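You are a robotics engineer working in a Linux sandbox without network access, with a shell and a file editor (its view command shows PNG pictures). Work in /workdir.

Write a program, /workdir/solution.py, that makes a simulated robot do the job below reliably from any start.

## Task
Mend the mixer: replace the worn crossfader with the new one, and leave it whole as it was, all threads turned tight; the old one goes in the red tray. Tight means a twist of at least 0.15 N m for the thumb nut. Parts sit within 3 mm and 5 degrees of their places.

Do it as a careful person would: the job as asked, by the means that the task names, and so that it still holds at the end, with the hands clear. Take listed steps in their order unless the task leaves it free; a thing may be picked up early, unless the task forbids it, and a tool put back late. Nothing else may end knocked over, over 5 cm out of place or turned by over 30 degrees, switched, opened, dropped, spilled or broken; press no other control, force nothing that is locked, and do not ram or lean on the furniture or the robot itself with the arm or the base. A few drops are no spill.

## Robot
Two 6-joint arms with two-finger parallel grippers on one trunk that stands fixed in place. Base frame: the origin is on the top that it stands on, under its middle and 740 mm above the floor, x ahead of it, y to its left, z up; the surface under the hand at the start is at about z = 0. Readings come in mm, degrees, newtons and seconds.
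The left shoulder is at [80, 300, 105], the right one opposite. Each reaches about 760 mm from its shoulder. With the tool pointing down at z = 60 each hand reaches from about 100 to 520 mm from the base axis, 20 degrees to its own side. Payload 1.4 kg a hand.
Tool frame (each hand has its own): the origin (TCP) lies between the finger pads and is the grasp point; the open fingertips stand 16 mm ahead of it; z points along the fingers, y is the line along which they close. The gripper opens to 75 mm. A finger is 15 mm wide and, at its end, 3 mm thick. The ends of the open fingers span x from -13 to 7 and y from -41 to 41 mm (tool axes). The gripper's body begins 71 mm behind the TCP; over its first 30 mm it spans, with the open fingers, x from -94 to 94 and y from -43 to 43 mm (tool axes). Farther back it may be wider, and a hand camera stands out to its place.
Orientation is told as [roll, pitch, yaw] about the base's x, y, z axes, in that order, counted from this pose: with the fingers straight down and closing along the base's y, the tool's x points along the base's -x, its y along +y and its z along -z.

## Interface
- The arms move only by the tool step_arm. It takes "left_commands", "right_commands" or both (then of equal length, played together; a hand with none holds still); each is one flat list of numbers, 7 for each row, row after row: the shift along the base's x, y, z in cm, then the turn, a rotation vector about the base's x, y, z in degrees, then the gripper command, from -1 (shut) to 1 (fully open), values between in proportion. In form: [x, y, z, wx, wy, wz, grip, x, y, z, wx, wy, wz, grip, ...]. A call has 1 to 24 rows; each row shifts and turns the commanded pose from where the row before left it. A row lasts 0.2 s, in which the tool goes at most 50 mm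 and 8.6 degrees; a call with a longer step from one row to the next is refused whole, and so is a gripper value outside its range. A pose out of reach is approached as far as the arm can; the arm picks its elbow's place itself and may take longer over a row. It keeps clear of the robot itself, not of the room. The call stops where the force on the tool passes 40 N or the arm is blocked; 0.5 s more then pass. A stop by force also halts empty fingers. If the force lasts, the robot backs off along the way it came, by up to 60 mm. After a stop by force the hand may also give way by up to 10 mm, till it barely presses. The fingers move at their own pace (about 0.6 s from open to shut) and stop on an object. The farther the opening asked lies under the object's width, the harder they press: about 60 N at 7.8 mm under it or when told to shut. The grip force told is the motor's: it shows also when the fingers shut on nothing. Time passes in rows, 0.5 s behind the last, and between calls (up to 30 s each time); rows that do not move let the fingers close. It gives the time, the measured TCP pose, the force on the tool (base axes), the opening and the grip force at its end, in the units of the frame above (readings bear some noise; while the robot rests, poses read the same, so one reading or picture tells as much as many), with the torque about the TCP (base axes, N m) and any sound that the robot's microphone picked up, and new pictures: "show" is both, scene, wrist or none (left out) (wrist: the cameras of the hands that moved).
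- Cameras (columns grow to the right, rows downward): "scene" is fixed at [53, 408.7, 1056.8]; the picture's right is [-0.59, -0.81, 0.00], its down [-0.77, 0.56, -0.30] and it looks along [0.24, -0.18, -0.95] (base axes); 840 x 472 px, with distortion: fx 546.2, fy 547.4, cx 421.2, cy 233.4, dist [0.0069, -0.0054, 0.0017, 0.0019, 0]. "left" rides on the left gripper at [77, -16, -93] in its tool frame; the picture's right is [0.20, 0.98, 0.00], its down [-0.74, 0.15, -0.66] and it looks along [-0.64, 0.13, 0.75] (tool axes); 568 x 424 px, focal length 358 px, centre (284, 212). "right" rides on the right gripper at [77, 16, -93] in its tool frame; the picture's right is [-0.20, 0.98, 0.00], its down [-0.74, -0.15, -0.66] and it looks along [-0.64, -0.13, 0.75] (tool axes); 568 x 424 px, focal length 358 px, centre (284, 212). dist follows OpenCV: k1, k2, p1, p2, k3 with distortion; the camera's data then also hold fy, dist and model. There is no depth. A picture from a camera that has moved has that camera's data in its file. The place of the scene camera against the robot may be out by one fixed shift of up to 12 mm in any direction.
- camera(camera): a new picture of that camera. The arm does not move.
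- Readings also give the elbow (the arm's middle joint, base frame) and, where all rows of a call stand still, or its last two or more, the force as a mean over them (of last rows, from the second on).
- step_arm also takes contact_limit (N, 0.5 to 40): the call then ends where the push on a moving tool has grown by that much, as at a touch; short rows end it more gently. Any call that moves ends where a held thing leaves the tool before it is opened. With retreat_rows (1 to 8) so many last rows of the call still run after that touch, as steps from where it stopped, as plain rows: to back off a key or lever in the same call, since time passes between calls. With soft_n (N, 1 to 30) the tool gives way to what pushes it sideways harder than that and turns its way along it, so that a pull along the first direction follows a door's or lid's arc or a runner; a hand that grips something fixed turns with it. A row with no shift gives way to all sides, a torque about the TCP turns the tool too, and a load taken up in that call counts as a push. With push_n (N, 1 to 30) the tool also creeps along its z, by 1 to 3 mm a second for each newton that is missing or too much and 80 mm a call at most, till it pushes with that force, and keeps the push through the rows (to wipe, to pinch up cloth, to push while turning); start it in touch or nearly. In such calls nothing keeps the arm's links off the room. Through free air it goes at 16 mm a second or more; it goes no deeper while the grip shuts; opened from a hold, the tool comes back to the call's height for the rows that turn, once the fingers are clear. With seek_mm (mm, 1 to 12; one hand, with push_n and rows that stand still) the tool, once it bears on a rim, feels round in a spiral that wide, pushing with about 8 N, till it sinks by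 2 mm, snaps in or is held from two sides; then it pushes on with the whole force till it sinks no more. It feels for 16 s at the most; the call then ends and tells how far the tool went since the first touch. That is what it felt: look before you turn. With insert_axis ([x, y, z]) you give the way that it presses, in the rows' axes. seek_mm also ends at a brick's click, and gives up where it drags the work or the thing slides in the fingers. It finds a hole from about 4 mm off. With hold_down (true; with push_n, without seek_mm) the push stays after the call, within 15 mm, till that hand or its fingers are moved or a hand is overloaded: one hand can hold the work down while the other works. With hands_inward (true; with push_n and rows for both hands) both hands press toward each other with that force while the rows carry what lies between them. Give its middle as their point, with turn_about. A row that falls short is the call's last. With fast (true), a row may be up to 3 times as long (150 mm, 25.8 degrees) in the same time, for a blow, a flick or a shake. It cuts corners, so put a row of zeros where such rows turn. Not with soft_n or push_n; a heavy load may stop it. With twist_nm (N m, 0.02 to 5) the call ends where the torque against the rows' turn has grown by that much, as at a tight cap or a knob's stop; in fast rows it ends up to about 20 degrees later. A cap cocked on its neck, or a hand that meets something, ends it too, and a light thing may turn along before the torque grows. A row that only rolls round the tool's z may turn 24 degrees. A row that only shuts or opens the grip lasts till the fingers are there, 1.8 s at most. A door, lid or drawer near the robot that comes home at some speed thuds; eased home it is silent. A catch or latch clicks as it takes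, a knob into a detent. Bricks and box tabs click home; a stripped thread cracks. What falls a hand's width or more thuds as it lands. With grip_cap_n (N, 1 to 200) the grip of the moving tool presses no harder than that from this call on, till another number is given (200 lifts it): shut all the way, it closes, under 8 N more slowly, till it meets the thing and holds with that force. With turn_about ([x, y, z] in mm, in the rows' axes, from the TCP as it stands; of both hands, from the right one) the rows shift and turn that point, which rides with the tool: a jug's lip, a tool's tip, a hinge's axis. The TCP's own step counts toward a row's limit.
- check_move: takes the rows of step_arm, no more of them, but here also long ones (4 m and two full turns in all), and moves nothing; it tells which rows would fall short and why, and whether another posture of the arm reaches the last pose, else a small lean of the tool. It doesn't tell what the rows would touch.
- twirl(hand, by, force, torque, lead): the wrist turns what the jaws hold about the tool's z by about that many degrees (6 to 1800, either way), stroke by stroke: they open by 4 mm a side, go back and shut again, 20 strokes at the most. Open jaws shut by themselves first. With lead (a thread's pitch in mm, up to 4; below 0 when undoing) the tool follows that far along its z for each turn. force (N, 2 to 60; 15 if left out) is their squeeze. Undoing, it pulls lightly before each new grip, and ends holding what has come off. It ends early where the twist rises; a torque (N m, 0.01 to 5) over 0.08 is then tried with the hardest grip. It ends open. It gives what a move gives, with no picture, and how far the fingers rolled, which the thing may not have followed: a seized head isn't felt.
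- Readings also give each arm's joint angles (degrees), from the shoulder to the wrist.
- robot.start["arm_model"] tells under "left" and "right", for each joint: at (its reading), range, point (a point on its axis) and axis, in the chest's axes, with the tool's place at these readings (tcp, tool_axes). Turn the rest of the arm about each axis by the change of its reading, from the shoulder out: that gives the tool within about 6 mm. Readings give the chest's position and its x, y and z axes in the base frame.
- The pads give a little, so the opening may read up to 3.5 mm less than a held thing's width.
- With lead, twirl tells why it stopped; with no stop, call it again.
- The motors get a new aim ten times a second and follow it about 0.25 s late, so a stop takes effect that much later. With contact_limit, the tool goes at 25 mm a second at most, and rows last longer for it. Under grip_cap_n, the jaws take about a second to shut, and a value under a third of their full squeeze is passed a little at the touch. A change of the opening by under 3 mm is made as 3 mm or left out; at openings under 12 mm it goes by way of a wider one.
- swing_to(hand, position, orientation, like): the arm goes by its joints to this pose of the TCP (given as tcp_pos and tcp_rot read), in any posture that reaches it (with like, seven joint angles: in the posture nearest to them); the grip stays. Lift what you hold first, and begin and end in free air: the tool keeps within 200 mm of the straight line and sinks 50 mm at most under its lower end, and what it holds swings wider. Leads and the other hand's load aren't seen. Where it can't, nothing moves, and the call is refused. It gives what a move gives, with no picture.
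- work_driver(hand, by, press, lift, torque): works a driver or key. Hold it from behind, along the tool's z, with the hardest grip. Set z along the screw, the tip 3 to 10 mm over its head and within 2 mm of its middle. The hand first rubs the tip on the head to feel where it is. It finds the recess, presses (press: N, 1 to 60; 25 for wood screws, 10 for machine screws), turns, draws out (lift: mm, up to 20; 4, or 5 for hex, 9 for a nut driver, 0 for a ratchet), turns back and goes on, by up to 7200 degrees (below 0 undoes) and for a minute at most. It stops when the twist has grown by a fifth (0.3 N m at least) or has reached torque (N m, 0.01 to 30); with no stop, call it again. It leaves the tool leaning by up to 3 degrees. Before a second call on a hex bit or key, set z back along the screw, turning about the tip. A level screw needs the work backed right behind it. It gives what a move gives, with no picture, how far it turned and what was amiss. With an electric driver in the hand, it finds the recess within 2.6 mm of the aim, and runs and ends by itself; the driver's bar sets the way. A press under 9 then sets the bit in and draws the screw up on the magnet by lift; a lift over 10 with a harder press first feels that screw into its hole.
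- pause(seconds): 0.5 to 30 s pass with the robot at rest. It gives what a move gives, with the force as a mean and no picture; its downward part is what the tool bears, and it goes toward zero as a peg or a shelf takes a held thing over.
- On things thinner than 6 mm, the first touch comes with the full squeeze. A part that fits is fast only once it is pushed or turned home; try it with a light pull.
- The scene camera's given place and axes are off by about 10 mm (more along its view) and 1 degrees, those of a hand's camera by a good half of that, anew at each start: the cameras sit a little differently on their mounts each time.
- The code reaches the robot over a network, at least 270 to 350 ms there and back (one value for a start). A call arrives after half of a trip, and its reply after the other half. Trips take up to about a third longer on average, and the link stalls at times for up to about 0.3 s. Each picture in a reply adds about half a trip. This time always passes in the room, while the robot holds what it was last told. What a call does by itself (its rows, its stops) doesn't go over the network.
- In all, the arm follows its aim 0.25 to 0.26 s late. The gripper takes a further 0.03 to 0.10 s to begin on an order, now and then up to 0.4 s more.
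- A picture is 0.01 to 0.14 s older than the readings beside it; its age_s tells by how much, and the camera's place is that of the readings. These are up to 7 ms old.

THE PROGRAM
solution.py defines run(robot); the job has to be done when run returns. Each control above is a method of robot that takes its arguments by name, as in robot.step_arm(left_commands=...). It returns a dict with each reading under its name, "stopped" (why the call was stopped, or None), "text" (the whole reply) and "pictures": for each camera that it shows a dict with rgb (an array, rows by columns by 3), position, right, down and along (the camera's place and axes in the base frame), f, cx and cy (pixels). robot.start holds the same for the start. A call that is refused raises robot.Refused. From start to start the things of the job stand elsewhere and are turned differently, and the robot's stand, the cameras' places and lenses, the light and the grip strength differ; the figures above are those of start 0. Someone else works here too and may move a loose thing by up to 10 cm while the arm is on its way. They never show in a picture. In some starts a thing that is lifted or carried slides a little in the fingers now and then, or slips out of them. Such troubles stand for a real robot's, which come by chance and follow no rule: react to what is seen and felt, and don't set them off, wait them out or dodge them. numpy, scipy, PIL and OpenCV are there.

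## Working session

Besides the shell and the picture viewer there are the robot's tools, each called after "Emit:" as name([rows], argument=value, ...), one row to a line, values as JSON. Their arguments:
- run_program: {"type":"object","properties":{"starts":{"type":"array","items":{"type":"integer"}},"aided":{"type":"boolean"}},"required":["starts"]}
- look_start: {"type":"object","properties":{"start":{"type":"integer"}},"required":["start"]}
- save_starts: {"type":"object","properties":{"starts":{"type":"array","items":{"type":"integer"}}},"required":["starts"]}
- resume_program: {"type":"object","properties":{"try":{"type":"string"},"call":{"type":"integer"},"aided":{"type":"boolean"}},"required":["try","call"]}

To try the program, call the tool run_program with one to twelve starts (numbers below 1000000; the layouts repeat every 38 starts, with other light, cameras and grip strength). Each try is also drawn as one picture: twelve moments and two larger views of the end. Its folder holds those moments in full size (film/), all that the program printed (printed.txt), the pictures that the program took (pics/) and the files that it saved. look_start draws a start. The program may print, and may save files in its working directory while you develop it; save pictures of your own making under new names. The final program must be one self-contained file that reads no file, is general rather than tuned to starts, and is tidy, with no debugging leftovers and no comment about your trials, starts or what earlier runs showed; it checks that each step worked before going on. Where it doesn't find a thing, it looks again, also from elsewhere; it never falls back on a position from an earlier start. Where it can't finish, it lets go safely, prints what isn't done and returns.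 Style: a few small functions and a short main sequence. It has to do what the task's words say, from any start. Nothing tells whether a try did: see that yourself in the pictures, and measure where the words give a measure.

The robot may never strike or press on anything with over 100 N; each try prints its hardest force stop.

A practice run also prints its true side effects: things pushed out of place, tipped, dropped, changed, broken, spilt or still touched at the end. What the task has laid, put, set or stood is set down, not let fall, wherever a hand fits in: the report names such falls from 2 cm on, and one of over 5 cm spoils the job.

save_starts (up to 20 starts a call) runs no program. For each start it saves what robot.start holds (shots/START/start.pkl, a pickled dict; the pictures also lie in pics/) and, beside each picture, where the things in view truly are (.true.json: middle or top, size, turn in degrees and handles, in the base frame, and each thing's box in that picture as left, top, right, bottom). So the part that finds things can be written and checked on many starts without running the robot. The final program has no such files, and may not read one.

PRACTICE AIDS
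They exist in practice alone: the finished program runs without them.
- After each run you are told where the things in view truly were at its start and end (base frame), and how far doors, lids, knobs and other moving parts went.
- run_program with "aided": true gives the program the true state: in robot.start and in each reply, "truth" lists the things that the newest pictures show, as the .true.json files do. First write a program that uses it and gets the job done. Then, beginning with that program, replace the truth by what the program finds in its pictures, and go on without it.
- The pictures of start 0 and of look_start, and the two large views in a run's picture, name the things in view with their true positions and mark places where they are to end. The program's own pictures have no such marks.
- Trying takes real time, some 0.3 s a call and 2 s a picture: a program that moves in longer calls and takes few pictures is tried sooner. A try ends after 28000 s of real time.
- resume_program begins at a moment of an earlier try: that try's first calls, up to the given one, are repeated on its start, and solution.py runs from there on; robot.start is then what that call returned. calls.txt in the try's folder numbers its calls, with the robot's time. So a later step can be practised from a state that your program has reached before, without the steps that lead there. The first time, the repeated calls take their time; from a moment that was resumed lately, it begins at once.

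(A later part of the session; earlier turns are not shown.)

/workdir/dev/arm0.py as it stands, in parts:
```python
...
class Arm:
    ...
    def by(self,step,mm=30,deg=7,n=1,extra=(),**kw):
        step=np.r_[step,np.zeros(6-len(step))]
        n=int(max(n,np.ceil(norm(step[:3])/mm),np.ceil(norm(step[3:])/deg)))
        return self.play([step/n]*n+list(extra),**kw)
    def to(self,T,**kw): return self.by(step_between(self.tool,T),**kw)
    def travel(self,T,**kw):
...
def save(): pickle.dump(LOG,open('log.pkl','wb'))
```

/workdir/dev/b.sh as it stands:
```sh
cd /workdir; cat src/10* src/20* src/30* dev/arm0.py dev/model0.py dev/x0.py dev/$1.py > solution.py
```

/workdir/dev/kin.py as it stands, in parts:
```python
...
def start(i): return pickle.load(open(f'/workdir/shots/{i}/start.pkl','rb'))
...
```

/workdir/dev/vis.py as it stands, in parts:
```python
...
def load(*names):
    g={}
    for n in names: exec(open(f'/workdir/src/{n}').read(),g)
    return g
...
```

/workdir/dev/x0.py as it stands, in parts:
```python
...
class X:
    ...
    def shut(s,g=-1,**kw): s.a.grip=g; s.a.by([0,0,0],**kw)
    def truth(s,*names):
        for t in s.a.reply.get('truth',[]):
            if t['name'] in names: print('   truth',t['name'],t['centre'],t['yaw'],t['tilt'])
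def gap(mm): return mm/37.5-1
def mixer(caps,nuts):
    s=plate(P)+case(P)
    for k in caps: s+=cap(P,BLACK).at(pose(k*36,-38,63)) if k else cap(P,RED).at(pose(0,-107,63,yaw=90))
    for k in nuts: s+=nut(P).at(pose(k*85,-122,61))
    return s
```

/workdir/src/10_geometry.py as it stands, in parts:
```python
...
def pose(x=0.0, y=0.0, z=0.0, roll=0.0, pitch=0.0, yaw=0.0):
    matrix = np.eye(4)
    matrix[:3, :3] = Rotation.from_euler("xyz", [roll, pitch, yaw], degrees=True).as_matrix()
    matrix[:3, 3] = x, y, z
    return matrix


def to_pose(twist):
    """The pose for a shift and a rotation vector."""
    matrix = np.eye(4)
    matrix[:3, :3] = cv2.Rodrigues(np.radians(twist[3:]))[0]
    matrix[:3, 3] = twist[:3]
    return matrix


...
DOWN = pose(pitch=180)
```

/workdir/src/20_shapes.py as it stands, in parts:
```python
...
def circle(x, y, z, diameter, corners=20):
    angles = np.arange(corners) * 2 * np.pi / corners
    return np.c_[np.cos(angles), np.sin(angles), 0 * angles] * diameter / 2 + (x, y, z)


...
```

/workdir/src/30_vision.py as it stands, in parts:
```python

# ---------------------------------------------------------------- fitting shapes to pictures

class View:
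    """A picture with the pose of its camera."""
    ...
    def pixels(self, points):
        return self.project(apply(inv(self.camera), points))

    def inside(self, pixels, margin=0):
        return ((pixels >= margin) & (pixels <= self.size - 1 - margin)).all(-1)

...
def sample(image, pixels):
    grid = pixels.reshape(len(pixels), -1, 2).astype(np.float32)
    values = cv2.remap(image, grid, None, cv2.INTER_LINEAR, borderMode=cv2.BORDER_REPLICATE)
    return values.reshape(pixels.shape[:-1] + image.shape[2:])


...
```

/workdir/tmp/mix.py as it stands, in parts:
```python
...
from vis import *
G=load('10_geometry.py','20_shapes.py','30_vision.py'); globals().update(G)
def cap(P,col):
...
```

View /workdir/tmp/o.png

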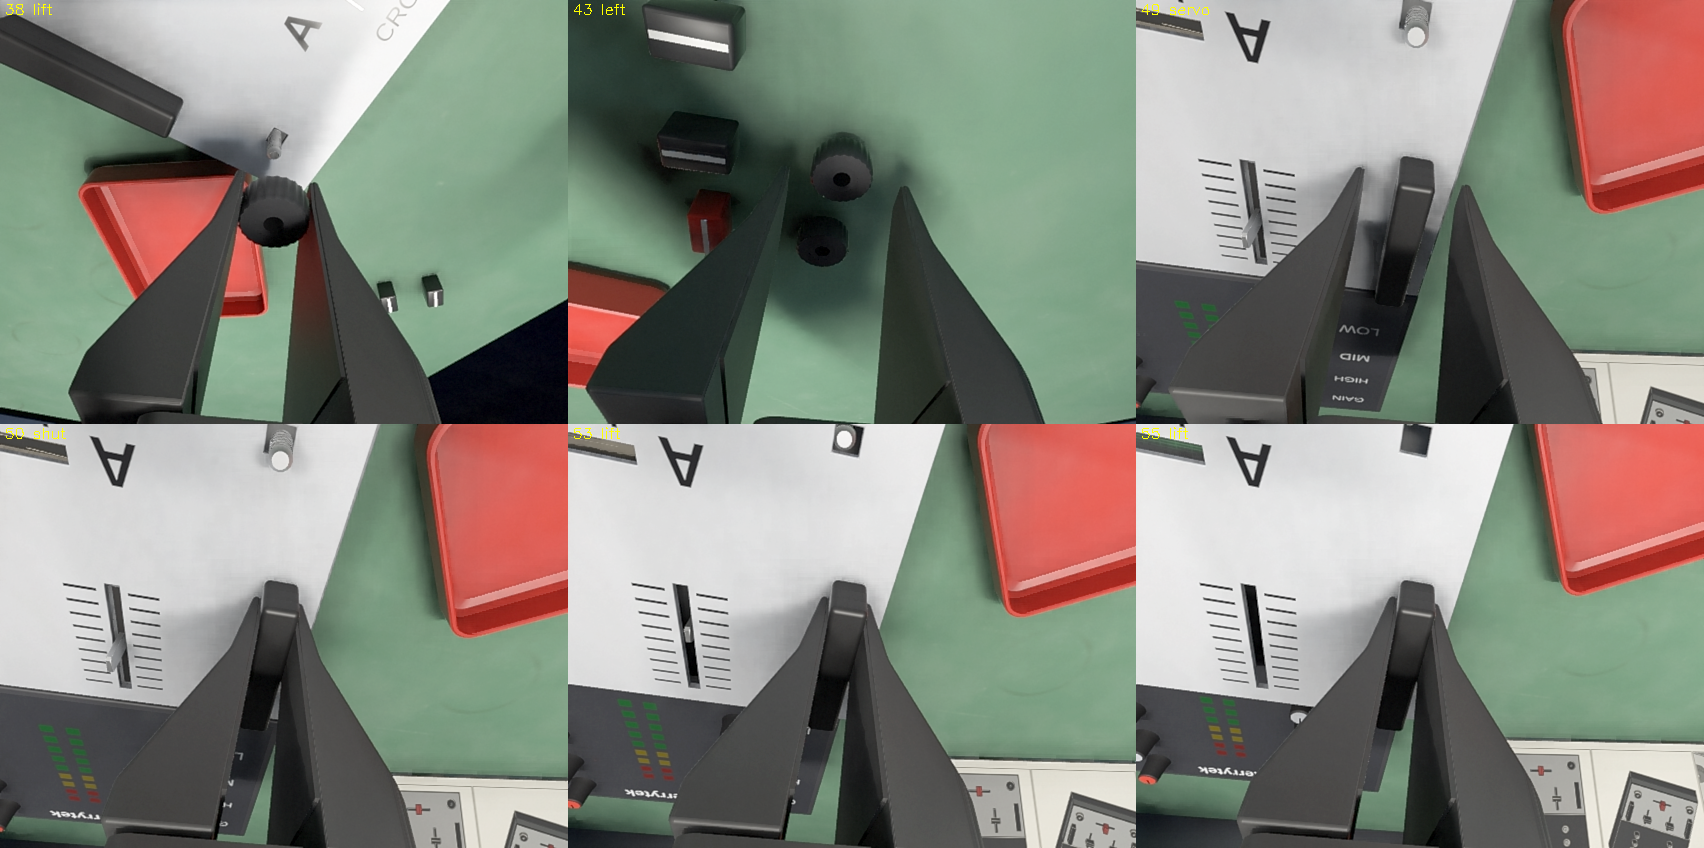

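```bash
cd /workdir
cat > tmp/a.py <<'E'
import sys; sys.path.insert(0,'dev')
from vis import *
from kin import start,truth
G=load('10_geometry.py','20_shapes.py','30_vision.py'); globals().update(G)
ims=[]
for i in (2,4,5,8,13,19,21,22,23,24,25,28,31,32,35,37):
    s=start(i); v=View(s['pictures']['scene'])
    X,Y=np.meshgrid(np.arange(750,-350,-3.),np.arange(850,-850,-3.4),indexing='ij')
    right=i in(8,22,24,25,37)
    X,Y=np.meshgrid(np.arange(700,-400,-3.),np.arange(600,-600,-3.)+(-300 if right else 300),indexing='ij')
    px=v.pixels(np.stack([X,Y,0*X],-1)); im=sample(v.rgb,px)*v.inside(px)[...,None]
    im=((im[:,:,::-1]/255)**.7*255).astype('u1').copy()
    for r in (120,450): cv2.circle(im,(200,int(640/3)),r//3,(0,255,255),1)
    cv2.putText(im,str(i),(5,20),0,.7,(0,255,255),2); ims.append(im)
cv2.imwrite('tmp/o.png',np.vstack([np.hstack(ims[k:k+4]) for k in range(0,16,4)]))
E
python3 tmp/a.py
```

```text
(no output)
```

View /workdir/tmp/o.png

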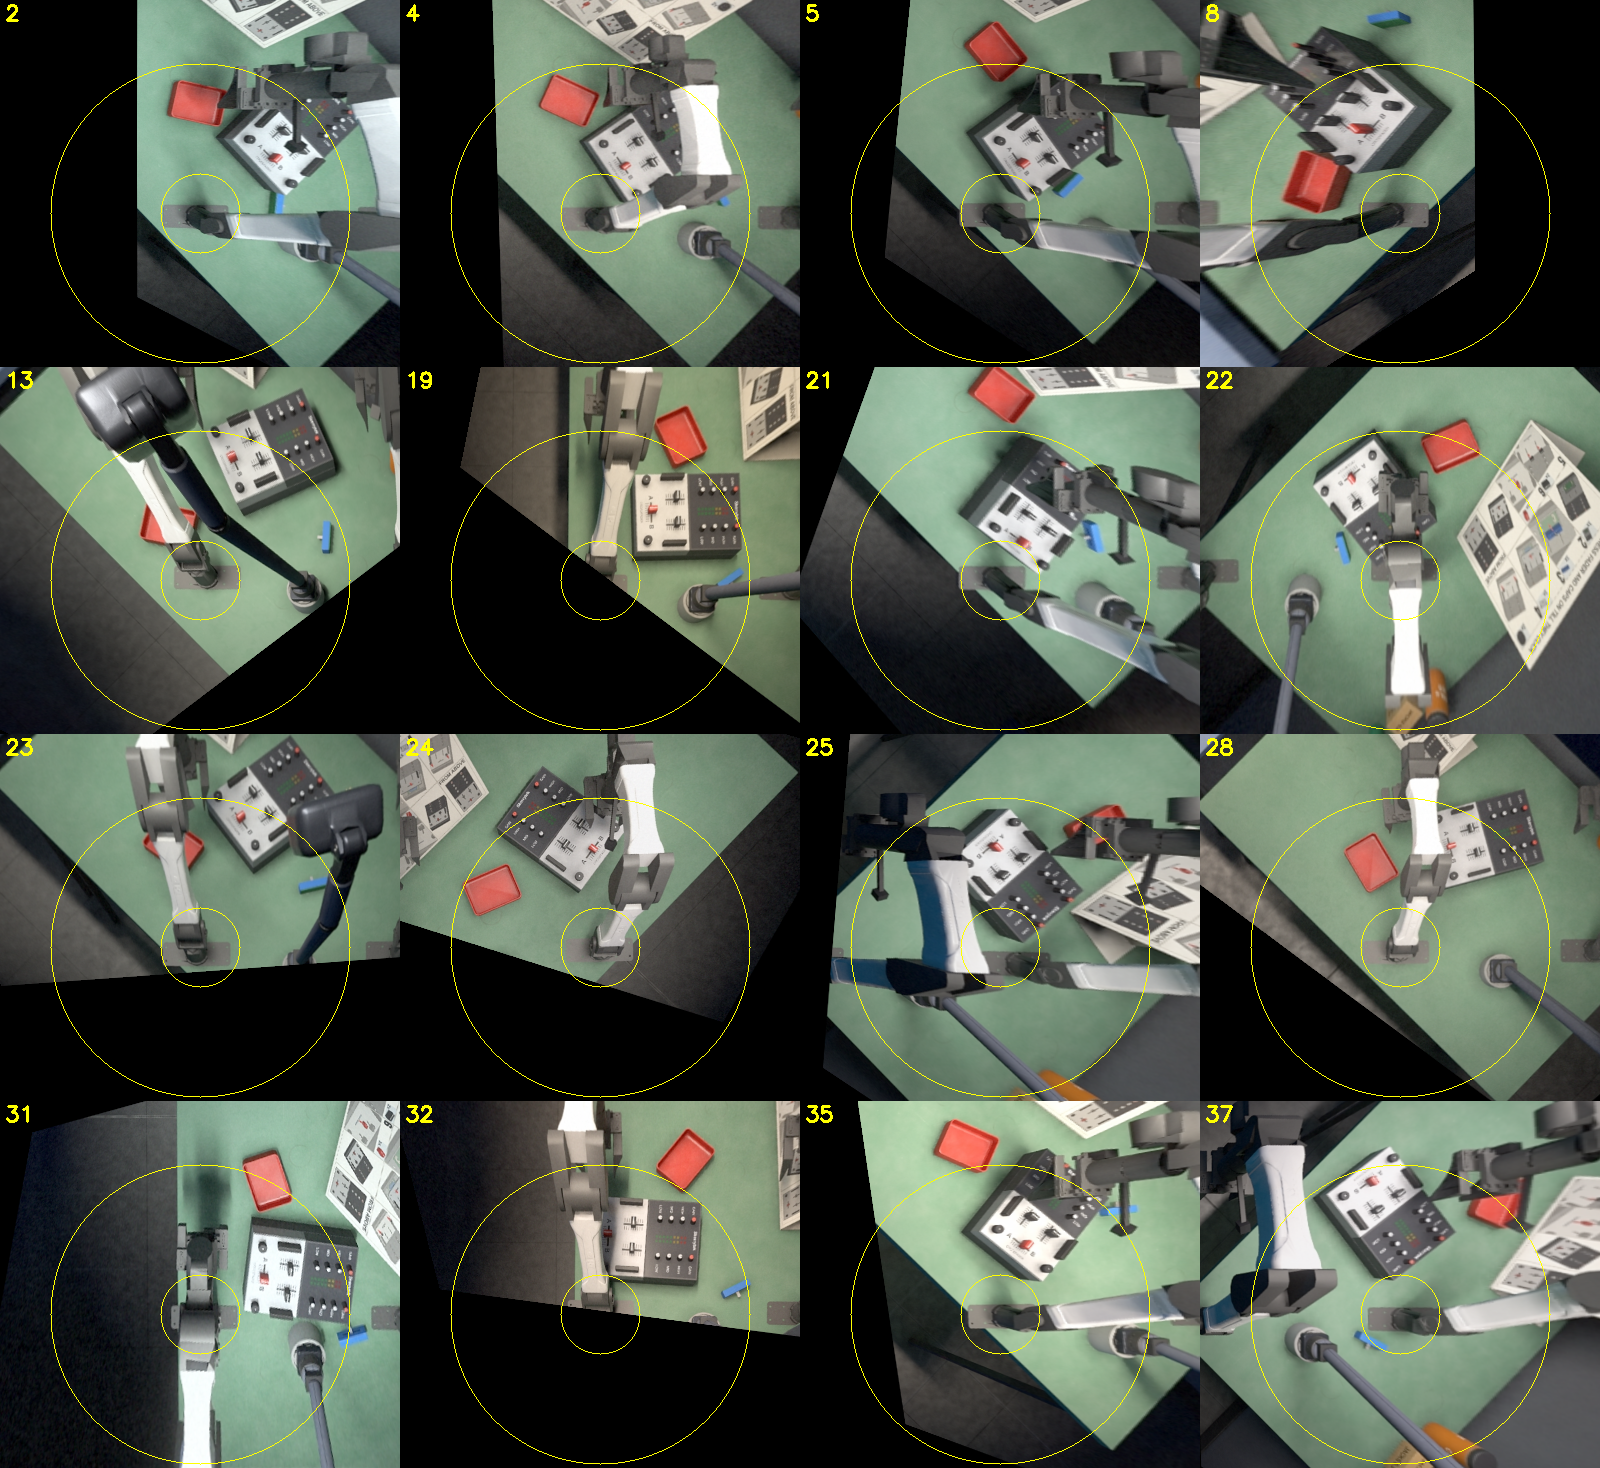

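```bash
cd /workdir
cat > dev/e7.py <<'E'
def run(robot):
    x=X(robot); a=x.a
    x.cal=to_pose(np.array([-1.6,-3.12,-6.22,-0.31,-0.03,-0.21]))
    x.M=pose(331,72,-2,yaw=-136); a.grip=-1
    a.by([0,0,15],quiet=True)
    a.by([40,40,0],show='wrist',tag='aside')
    a.by([-10,60,0],show='wrist',tag='aside')
    a.travel(pose(375,490,115,yaw=121)@DOWN,quiet=True)
    a.to(pose(375,490,40,0,0,yaw=121)@DOWN,tag='low',show='wrist')
    a.by([0,0,-30],mm=3,contact_limit=5,tag='touch',show='wrist'); x.truth('face plate')
    x.shut(gap(35),tag='open',show='wrist'); a.by([0,0,30],show='wrist',tag='left'); a.by([0,0,70],show='wrist',tag='left'); x.truth('face plate')
    a.grip=1
    for p in ((0,-107,150,90),(0,-107,110,90),(0,-60,130,90),(0,-107,130,180),(0,-107,95,180),(0,-107,130,0),(0,-107,95,0),(60,-80,140,135),(-60,-80,140,45)):
        a.travel(x.M@pose(*p[:3],yaw=p[3])@DOWN,show='wrist',tag='open')
    a.travel(pose(100,58,140,yaw=-90)@DOWN,show='wrist',tag='new')
    a.travel(pose(100,58,60,yaw=-90)@DOWN,show='wrist',tag='new')
    a.travel(pose(100,58,90,yaw=-20)@DOWN,show='wrist',tag='new')
    a.travel(pose(100,58,140,yaw=-60)@DOWN,tag='new')
    save()
E
sh dev/b.sh e7
```

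```text
(no output)
```

Emit:
resume_program(try="010_start2", call=221, aided=true)

```text
start 2: the program ran to its end; ended at 859 s after 26 calls; force stops 0; side effects: none; picture: runs/011_start2/film.png
truly, at the start (base frame, mm): scratch mixer middle [330.0, 68.0, 38.0], turned -135.0 degrees; face plate middle [277.0, 121.0, 69.0], turned -135.0 degrees; new crossfader middle [100.0, 58.0, 10.0], turned -4.0 degrees; thumb nut middle [304.0, 214.0, 69.0], turned -135.0 degrees; black fader cap middle [328.0, 120.0, 72.0], turned -135.0 degrees; thumb nut middle [183.0, 94.0, 69.0], turned -135.0 degrees; black fader cap middle [277.0, 69.0, 72.0], turned -135.0 degrees; red fader cap middle [254.0, 144.0, 72.0], turned -135.0 degrees; worn crossfader middle [254.0, 144.0, 54.0], turned -135.0 degrees; scrap tray top [402.0, 316.0, 4.0], turned -101.0 degrees; red tray middle [402.0, 316.0, 13.0], turned -101.0 degrees; cable tie tub middle [354.0, -382.0, 56.0], turned -135.0 degrees; jack packet middle [262.0, -460.0, 20.0], turned -128.0 degrees; leaflet middle [774.0, 220.0, 133.0], turned -126.0 degrees; contact cleaner tin middle [177.0, -544.0, 70.0], turned -135.0 degrees
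truly, at the end (base frame, mm): scratch mixer middle [330.0, 68.0, 38.0], turned -135.0 degrees; face plate middle [450.0, 538.0, 11.0], turned 33.0 degrees; new crossfader middle [100.0, 58.0, 10.0], turned -4.0 degrees; thumb nut middle [260.0, 476.0, 8.0], turned 6.0 degrees; black fader cap middle [219.0, 425.0, 9.0], turned -89.0 degrees; thumb nut middle [302.0, 475.0, 8.0], turned 113.0 degrees; black fader cap middle [259.0, 423.0, 9.0], turned -88.0 degrees; red fader cap middle [300.0, 424.0, 9.0], turned -89.0 degrees; worn crossfader middle [255.0, 144.0, 54.0], turned -135.0 degrees; scrap tray top [402.0, 316.0, 4.0], turned -101.0 degrees; cable tie tub middle [354.0, -382.0, 56.0], turned -135.0 degrees; jack packet middle [262.0, -460.0, 20.0], turned -128.0 degrees; contact cleaner tin middle [177.0, -544.0, 70.0], turned -135.0 degrees; red tray middle [402.0, 316.0, 13.0], turned -101.0 degrees
1 aside [394.5, 226.6, 128.7] [-0.4, 1.5, -46.0] F [-4.5, 0.9, -4.6] T [0.18, -0.22, 0.05] gap 11.6 53.9
2 aside [386.1, 285.2, 127.8] [-0.7, 1.7, -46.1] F [3.9, -1.2, -1.3] T [0.16, -0.15, 0.06] gap 11.6 54.2
5 low [371.5, 490.9, 41.0] [0.3, -0.2, 121.4] F [1.6, 1.1, -1.4] T [-0.15, 0.26, 0.01] gap 11.6 53.7
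6 touch [368.7, 487.4, 19.6] [1.2, 0.2, 121.5] F [-0.1, 0.4, -0.6] T [-0.3, 0.16, 0.03] gap 11.6 54.1 stopped in row 10 (left hand): the force on the tool changed by as much as was asked; the commanded pose now lies on the row's line, as far along as the tool got
   truth face plate [450.0, 538.0, 12.0] 33.0 1
7 open [370.4, 488.4, 19.7] [0.8, 0.2, 121.5] F [-1.0, 0.5, 0.9] T [-0.03, 0.04, 0.01] gap 34.6 0.0
8 left [371.5, 490.8, 45.0] [0.7, 0.2, 121.6] F [2.0, 1.5, -0.1] T [0.03, 0.03, 0.03] gap 34.6 0.1
9 left [372.4, 490.1, 115.7] [0.7, 0.2, 121.6] F [-1.5, -1.4, -1.9] T [0.06, -0.03, 0.03] gap 34.6 0.1
   truth face plate [450.0, 538.0, 11.0] 33.0 0
11 open [259.6, 148.5, 151.4] [-0.8, -0.3, -45.5] F [0.0, -0.4, 1.1] T [0.01, -0.03, 0.04] gap 74.6 0.0
12 open [253.8, 148.2, 108.7] [-0.3, 0.3, -46.7] F [1.4, -1.6, 0.0] T [0.04, 0.02, -0.05] gap 74.6 0.0
13 open [289.2, 116.3, 127.1] [-0.1, -0.3, -46.3] F [-2.4, 3.6, -0.6] T [-0.09, -0.04, -0.04] gap 74.6 0.0
14 open [257.0, 146.8, 128.4] [1.0, 0.2, 43.8] F [2.3, -2.0, 0.5] T [0.02, 0.0, 0.0] gap 74.6 0.2
15 open [255.6, 148.5, 94.1] [-0.2, -0.2, 44.0] F [1.9, -1.2, 0.8] T [0.03, 0.04, 0.0] gap 74.6 0.0
17 open [256.4, 150.6, 126.3] [-0.8, 0.3, -135.3] F [-1.1, 0.7, -0.3] T [-0.02, 0.01, 0.05] gap 74.6 0.0
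18 open [257.8, 148.4, 96.8] [0.3, 0.0, -136.0] F [0.5, -0.2, 0.7] T [-0.01, 0.0, -0.01] gap 74.6 0.1
20 open [228.7, 87.7, 136.3] [-0.1, -0.2, -2.1] F [-2.8, 2.1, -1.6] T [-0.02, -0.02, -0.04] gap 74.6 0.0
21 open [319.1, 170.4, 137.6] [0.3, 0.3, -90.3] F [-1.5, 1.1, -1.0] T [0.02, -0.01, 0.04] gap 74.6 0.1
22 new [103.1, 57.7, 139.3] [-0.1, 0.3, -90.2] F [0.6, -1.3, 0.4] T [0.01, -0.03, -0.04] gap 74.6 0.0
23 new [98.4, 57.1, 63.5] [0.0, -0.5, -90.2] F [0.9, -0.2, 1.2] T [0.0, 0.01, -0.02] gap 74.6 0.1
24 new [97.8, 58.5, 86.2] [0.0, 0.1, -20.3] F [-0.5, 2.0, -1.1] T [-0.02, 0.04, -0.01] gap 74.6 0.1
25 new [101.3, 58.4, 140.9] [0.0, 0.2, -59.1] F [-0.3, 1.9, -0.6] T [-0.04, 0.02, 0.02] gap 74.6 0.0
```

```bash
cd /workdir && ls && ls src dev tmp runs && cat src/10_geometry.py src/20_shapes.py src/30_vision.py
```

```text
dev
pics
runs
shots
solution.py
src
start0
tmp
dev:
arm0.py
b.sh
base.py
e1.py
e2.py
e3.py
e4.py
e5.py
e6.py
e7.py
kin.py
model0.py
vis.py
x0.py

runs:
002_start1
004_start0
005_start2
006_start13
006_start2
006_start6
007_start2
008_start2
009_start2
010_start2
011_start2

src:
10_geometry.py
20_shapes.py
30_vision.py

tmp:
a.py
fing.pkl
fing.py
leaf.png
m0.jpg
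m16.jpg
m24.jpg
m32.jpg
m8.jpg
mix.pkl
mix.py
mo.py
mont.py
o.png
sh.py
"""Replace the crossfader of a scratch mixer with one arm, guided by its hand camera.

Lengths are in mm and angles in degrees. Poses are 4 x 4 matrices in the frame of the arm's
readings. These are only good locally, so every part is measured again right where it is handled.
"""
from collections import Counter

import cv2
import numpy as np
from scipy.spatial.transform import Rotation

inv = np.linalg.inv
norm = np.linalg.norm


class Trouble(Exception):
    """A step did not work out."""


# ---------------------------------------------------------------- poses

def pose(x=0.0, y=0.0, z=0.0, roll=0.0, pitch=0.0, yaw=0.0):
    matrix = np.eye(4)
    matrix[:3, :3] = Rotation.from_euler("xyz", [roll, pitch, yaw], degrees=True).as_matrix()
    matrix[:3, 3] = x, y, z
    return matrix


def to_pose(twist):
    """The pose for a shift and a rotation vector."""
    matrix = np.eye(4)
    matrix[:3, :3] = cv2.Rodrigues(np.radians(twist[3:]))[0]
    matrix[:3, 3] = twist[:3]
    return matrix


def to_twist(matrix):
    return np.r_[matrix[:3, 3], Rotation.from_matrix(matrix[:3, :3]).as_rotvec(degrees=True)]


def step_between(a, b):
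    """Shift and turn, in the base's axes, that lead from one pose to another."""
    return np.r_[b[:3, 3] - a[:3, 3], to_twist(b @ inv(a))[3:]]


def stepped(a, step):
    b = to_pose(np.r_[0, 0, 0, step[3:]]) @ a
    b[:3, 3] = a[:3, 3] + step[:3]
    return b


def apply(matrix, points):
    return np.asarray(points, float) @ matrix[:3, :3].T + matrix[:3, 3]


def heading(matrix):
    return np.degrees(np.arctan2(matrix[1, 0], matrix[0, 0]))


def angle_between(a, b):
    return np.degrees(np.arccos(np.clip(a @ b, -1, 1)))


DOWN = pose(pitch=180)


# ---------------------------------------------------------------- what the things look like

MAT, BLACK, CASE, PANEL = (90, 135, 100), (30, 30, 32), (50, 55, 60), (48, 48, 55)
SILVER, WHITE, RED, BLUE = (190, 190, 198), (225, 225, 225), (205, 45, 40), (60, 110, 205)
SLOT, FINGER = (65, 63, 60), (40, 40, 40)


class Shape:
    """Flat coloured faces, and thin dark lines printed on them."""

    def __init__(self, faces=(), lines=()):
        self.faces, self.lines = list(faces), list(lines)

    def __add__(self, other):
        return Shape(self.faces + other.faces, self.lines + other.lines)

    def at(self, place):
        faces = [(apply(place, corners), place[:3, :3] @ normal, colour) for corners, normal, colour in self.faces]
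        return Shape(faces, [apply(place, line) for line in self.lines])

    def outline(self, eye):
        """The edges that part two colours as seen from this point, and which of them are lines."""
        edges = Counter()
        for corners, normal, colour in self.faces:
            if normal @ (eye - corners[0]) > 0:
                keys = list(map(tuple, corners.round(4).tolist()))
                edges.update((min(a, b), max(a, b), colour) for a, b in zip(keys, keys[1:] + keys[:1]))
        ends = list(dict.fromkeys(key[:2] for key, count in edges.items() if count == 1))
        return np.array(ends + self.lines), np.arange(len(ends) + len(self.lines)) >= len(ends)


def face(corners, colour):
    """A face whose corners run anticlockwise as seen from outside."""
    corners = np.array(corners, float)
    normal = np.cross(corners, np.roll(corners, -1, 0)).sum(0)
    return Shape([(corners, normal / norm(normal), colour)])


def oblong(x, y, z, length, width):
    return np.array([(x + i * length / 2, y + j * width / 2, z) for i, j in ((-1, -1), (1, -1), (1, 1), (-1, 1))])


def circle(x, y, z, diameter, corners=20):
    angles = np.arange(corners) * 2 * np.pi / corners
    return np.c_[np.cos(angles), np.sin(angles), 0 * angles] * diameter / 2 + (x, y, z)


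def walls(rings, colour):
    return total(face([low[k - 1], low[k], high[k], high[k - 1]], colour)
                 for low, high in zip(rings, rings[1:]) for k in range(len(low)))


def solid(rings, colour, top=None):
    """A body lofted through rings of corners, from the lowest up."""
    return walls(rings, colour) + face(rings[0][::-1], colour) + face(rings[-1], top or colour)


def block(x, y, low, high, length, width, colour, top=None):
    return solid([oblong(x, y, z, length, width) for z in (low, high)], colour, top)


def peg(x, y, low, high, diameter, colour, top=None, corners=20):
    return solid([circle(x, y, z, diameter, corners) for z in (low, high)], colour, top)


def total(shapes):
    return sum(shapes, Shape())


def fingers(gap):
    """The fingers and the front of the gripper's body, in the tool's frame."""
    sections = ((-66, -78.4, 3.9, 25.2), (-52.4, -66.5, 3.2, 25.2), (-10.4, -29.7, 1.1, 7.5), (16, -6.5, -0.2, 2.75))
    shape = Shape()
    for side in (1, -1):
        rings = [np.array([(back, inner, z), (6.8, inner, z), (6.8, outer, z), (back, outer, z)])
                 for z, back, inner, outer in sections]
        shape += solid([((ring + (0, gap / 2, 0)) * (1, side, 1))[::side] for ring in rings], FINGER)
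    return shape


PALM = block(-30, 0, -100, -66, 96, 110, FINGER)


# ---------------------------------------------------------------- fitting shapes to pictures

class View:
    """A picture with the pose of its camera."""

    def __init__(self, picture, camera=None):
        self.rgb = picture["rgb"].astype(np.float32)
        self.lens = np.array([picture["f"], picture.get("fy", picture["f"])])
        self.centre = np.array([picture["cx"], picture["cy"]]) - 0.5
        if picture.get("dist") is not None:
            matrix = np.eye(3)
            matrix[[0, 1], [0, 1]], matrix[:2, 2] = self.lens, self.centre
            self.rgb = cv2.undistort(self.rgb, matrix, np.asarray(picture["dist"], float))
        self.size = np.array(self.rgb.shape[1::-1])
        self.smooth = cv2.GaussianBlur(self.rgb, (0, 0), 0.7)
        self.camera = camera_pose(picture) if camera is None else camera

    def project(self, points):
        """Pixels of points that are given in the camera's frame."""
        return points[..., :2] / np.maximum(points[..., 2:], 1) * self.lens + self.centre

    def pixels(self, points):
        return self.project(apply(inv(self.camera), points))

    def inside(self, pixels, margin=0):
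        return ((pixels >= margin) & (pixels <= self.size - 1 - margin)).all(-1)

    def on_level(self, pixels, z):
        """Where the rays through these pixels meet a level plane."""
        flat = (np.asarray(pixels, float) - self.centre) / self.lens
        rays = np.concatenate([flat, np.ones_like(flat[..., :1])], -1) @ self.camera[:3, :3].T
        return self.camera[:3, 3] + rays * (z - self.camera[2, 3]) / np.minimum(rays[..., 2:], -1e-3)


def camera_pose(picture):
    matrix = np.eye(4)
    axes = np.column_stack([picture["right"], picture["down"], picture["along"]])
    matrix[:3, :3] = Rotation.from_matrix(axes).as_matrix()
    matrix[:3, 3] = picture["position"]
    return matrix


def sample(image, pixels):
    grid = pixels.reshape(len(pixels), -1, 2).astype(np.float32)
    values = cv2.remap(image, grid, None, cv2.INTER_LINEAR, borderMode=cv2.BORDER_REPLICATE)
    return values.reshape(pixels.shape[:-1] + image.shape[2:])


def clip_near(corners, near=15):
    """The part of a polygon that lies in front of the camera."""
    if corners[:, 2].min() >= near:
        return corners
    kept = []
    for a, b in zip(corners, np.roll(corners, -1, 0)):
        if a[2] >= near:
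            kept.append(a)
        if (a[2] >= near) != (b[2] >= near):
            kept.append(a + (b - a) * (near - a[2]) / (b[2] - a[2]))
    return np.array(kept)


def render(view, things):
    """Flat colours, inverse depth and the index of the thing seen, for (shape, pose) pairs."""
    width, height = view.size
    colours = np.full((height, width, 3), MAT, np.float32)
    nearness = np.zeros((height, width), np.float32)
    owner = np.full((height, width), -1, np.int8)
    us, vs = ((np.arange(n, dtype=np.float32) - c) / f for n, c, f in zip(view.size, view.centre, view.lens))
    for index, (shape, place) in enumerate(things):
        local = inv(view.camera) @ place
        for corners, normal, colour in shape.faces:
            corners, normal = apply(local, corners), local[:3, :3] @ normal
            distance = normal @ corners[0]
            if distance > -0.1 or corners[:, 2].max() < 16:
                continue
            outline = view.project(clip_near(corners))
            u0, v0 = np.clip(outline.min(0), 0, view.size).astype(int)
            u1, v1 = np.clip(outline.max(0) + 2, 0, view.size).astype(int)
            if u0 >= u1 or v0 >= v1:
                continue
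            mask = np.zeros((v1 - v0, u1 - u0), np.uint8)
            cv2.fillPoly(mask, [((outline - (u0, v0)) * 16).round().astype(np.int32)], 1, shift=4)
            a, b, c = normal / distance
            near = np.minimum(a * us[u0:u1] + b * vs[v0:v1, None] + c, 1 / max(corners[:, 2].min(), 15))
            box = np.s_[v0:v1, u0:u1]
            won = (mask > 0) & (near > nearness[box])
            colours[box][won], nearness[box][won], owner[box][won] = colour, near[won], index
    return colours, nearness, owner


class Edges:
    """Points on those edges of a shape that should show in a view, with the contrast across them."""

    def __init__(self, view, shape, place, others=(), spacing=5):
        local = inv(view.camera) @ place
        self.ends, thin = shape.outline(inv(local)[:3, 3])
        spans = norm(np.diff(view.project(apply(local, self.ends)), axis=1)[:, 0], axis=1)
        counts = np.clip((spans / spacing).round(), 1, 70).astype(int)
        which = np.repeat(np.arange(len(counts)), counts)
        share = np.concatenate([(np.arange(n) + 0.5) / n for n in counts])[:, None]
        self.ends, self.thin, self.share = self.ends[which], thin[which], share
        self.points = self.ends[:, 0] * (1 - share) + self.ends[:, 1] * share
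        self.contrast = np.zeros_like(self.points)
        seen, pixels, normals = self.projected(view, local)
        colours, nearness, owner = render(view, [(shape, place), *others])
        sides = pixels[:, None] + normals[:, None] * np.array([-2.2, 0, 2.2])[:, None]
        u, v = np.clip(sides.round(), 0, view.size - 1).astype(int).T
        depth = 1 / np.maximum(nearness[v, u], 1e-5)
        self.contrast = np.where(self.thin[:, None], colours[v[1], u[1]], colours[v[2], u[2]] - colours[v[0], u[0]])
        covered = (owner[v, u] > 0) & (depth < seen[:, 2] - 2)
        strong = norm(self.contrast, axis=1) > np.where(self.thin, 150, 30)
        keep = (seen[:, 2] > 20) & view.inside(pixels, 3) & (depth[1] > seen[:, 2] * 0.98 - 1)
        keep &= ~covered.any(0) & (owner[v, u] == 0).any(0) & strong
        for name in ("ends", "thin", "share", "points", "contrast"):
            setattr(self, name, getattr(self, name)[keep])
        self.contrast /= norm(self.contrast, axis=1, keepdims=True)

    def projected(self, view, local):
        """The points in the camera's frame, their pixels and the edges' normals in the picture."""
        seen = apply(local, self.points)
        pixels = view.project(seen)
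        along = view.project(seen + 0.01 * (self.ends[:, 1] - self.ends[:, 0]) @ local[:3, :3].T) - pixels
        along /= norm(along, axis=1, keepdims=True) + 1e-12
        return seen, pixels, along[:, ::-1] * (-1, 1)

    def match(self, view, pixels, normals, reach):
        """How far across each edge the picture shows it, and how clearly (0 to 1)."""
        offsets = np.arange(-reach - 2, reach + 2.1, 0.5)
        across = pixels[:, None] + normals[:, None] * offsets[:, None]
        along = normals[:, None, ::-1] * (1.5, -1.5)
        colour = sum(sample(view.smooth, across + k * along) for k in (-1, 0, 1)) / 3
        profile = np.einsum("nkc,nc->nk", colour, self.contrast)
        rise = profile[:, 6:-2] - profile[:, 2:-6]
        dip = (profile[:, 8:] + profile[:, :-8] - 2 * profile[:, 4:-4]) * 0.7
        response = np.where(self.thin[:, None], dip, rise)
        offsets = offsets[4:-4]
        middle = response[:, 1:-1]
        peaks = (middle >= response[:, :-2]) & (middle > response[:, 2:]) & (middle > 0)
        best = (peaks * np.abs(middle) * np.exp(-0.5 * (offsets[1:-1] / reach) ** 2)).argmax(1)
        rows = np.arange(len(best))
        left, top, right = (response[rows, best + k] for k in (0, 1, 2))
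        found = offsets[best + 1] + np.clip(0.25 * (right - left) / (2 * top - left - right + 1e-6), -0.5, 0.5)
        return found, peaks[rows, best] * top ** 2 / (top ** 2 + 12 ** 2)

    def best_shifts(self, view, local, reach, count):
        """The shifts in the picture at which the edges fit best, with their scores."""
        _, pixels, normals = self.projected(view, local)
        chosen = np.flatnonzero(~self.thin)
        chosen = chosen[::len(chosen) // 250 + 1]
        steps = np.arange(-reach, reach + 1, 2.0)
        shifts = np.stack(np.meshgrid(steps, steps), -1).reshape(-1, 2)
        spots, across = pixels[chosen, None] + shifts, normals[chosen, None] * 2.5
        soft = cv2.GaussianBlur(view.rgb, (0, 0), 1.6)
        rise = np.einsum("nkc,nc->nk", sample(soft, spots + across) - sample(soft, spots - across), self.contrast[chosen])
        score = (rise / (np.abs(rise) + 25) * view.inside(spots)).mean(0).reshape(len(steps), -1)
        peaks = np.flatnonzero(score >= cv2.dilate(score, np.ones((5, 5))))
        return [(score.flat[k], shifts[k]) for k in peaks[np.argsort(-score.flat[peaks])[:count]]]


def refine(view, edges, place, guess, spread, reaches):
    """Least squares on the edges, held toward a guess; gives the pose and the share that fits."""
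    for reach in reaches:
        local = inv(view.camera) @ place
        seen, pixels, normals = edges.projected(view, local)
        offsets, clarity = edges.match(view, pixels, normals, reach)
        clarity = clarity * view.inside(pixels, 2)
        pull = normals * view.lens / seen[:, 2:]
        pull = np.c_[pull, -(pull * seen[:, :2]).sum(1) / seen[:, 2]] @ local[:3, :3]
        jacobian = np.c_[pull, np.radians(np.cross(edges.points, pull))]
        drift, step = to_twist(inv(guess) @ place), np.zeros(6)
        prior = 1 / np.square(spread)
        for scale in (reach / 2, reach / 3, reach / 4, reach / 4):
            weight = 0.5 * clarity / (1 + ((offsets - jacobian @ step) / scale) ** 2) ** 2
            weighted = jacobian.T * weight
            step = np.linalg.solve(weighted @ jacobian + np.diag(prior), weighted @ offsets - prior * drift)
        place = place @ to_pose(step)
    return place, np.mean(clarity * np.exp(-0.5 * ((offsets - jacobian @ step) / 0.9) ** 2))


def fit(view, shape, guess, spread, others=(), search=0, spacing=5):
    """The pose of a shape near a guess, and how well it fits (0 to 1).

    spread tells the guess's doubt along and about the shape's axes; search, in pixels, lets the
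    shape be sought that far from where the guess shows it.
    """
    edges = Edges(view, shape, guess, others, spacing)
    if (~edges.thin).sum() < 8:
        return guess, 0.0
    local = inv(view.camera) @ guess
    middle = apply(local, edges.points).mean(0)
    shifts = [shift for _, shift in edges.best_shifts(view, local, search, 3)] if search else []
    trials = []
    for shift in [np.zeros(2), *shifts]:
        moved = pose(*(view.camera[:3, :3] @ np.r_[shift * middle[2] / view.lens, 0])) @ guess
        trials.append(refine(view, edges, moved, guess, spread, (8, 8, 6, 6, 4, 4, 3) if search else (5, 4, 3)))
    place = max(trials, key=lambda trial: trial[1])[0]
    edges = Edges(view, shape, place, others, spacing)
    if len(edges.points) < 8:
        return guess, 0.0
    return refine(view, edges, place, guess, spread, (4, 3, 2.5, 2.5))
```

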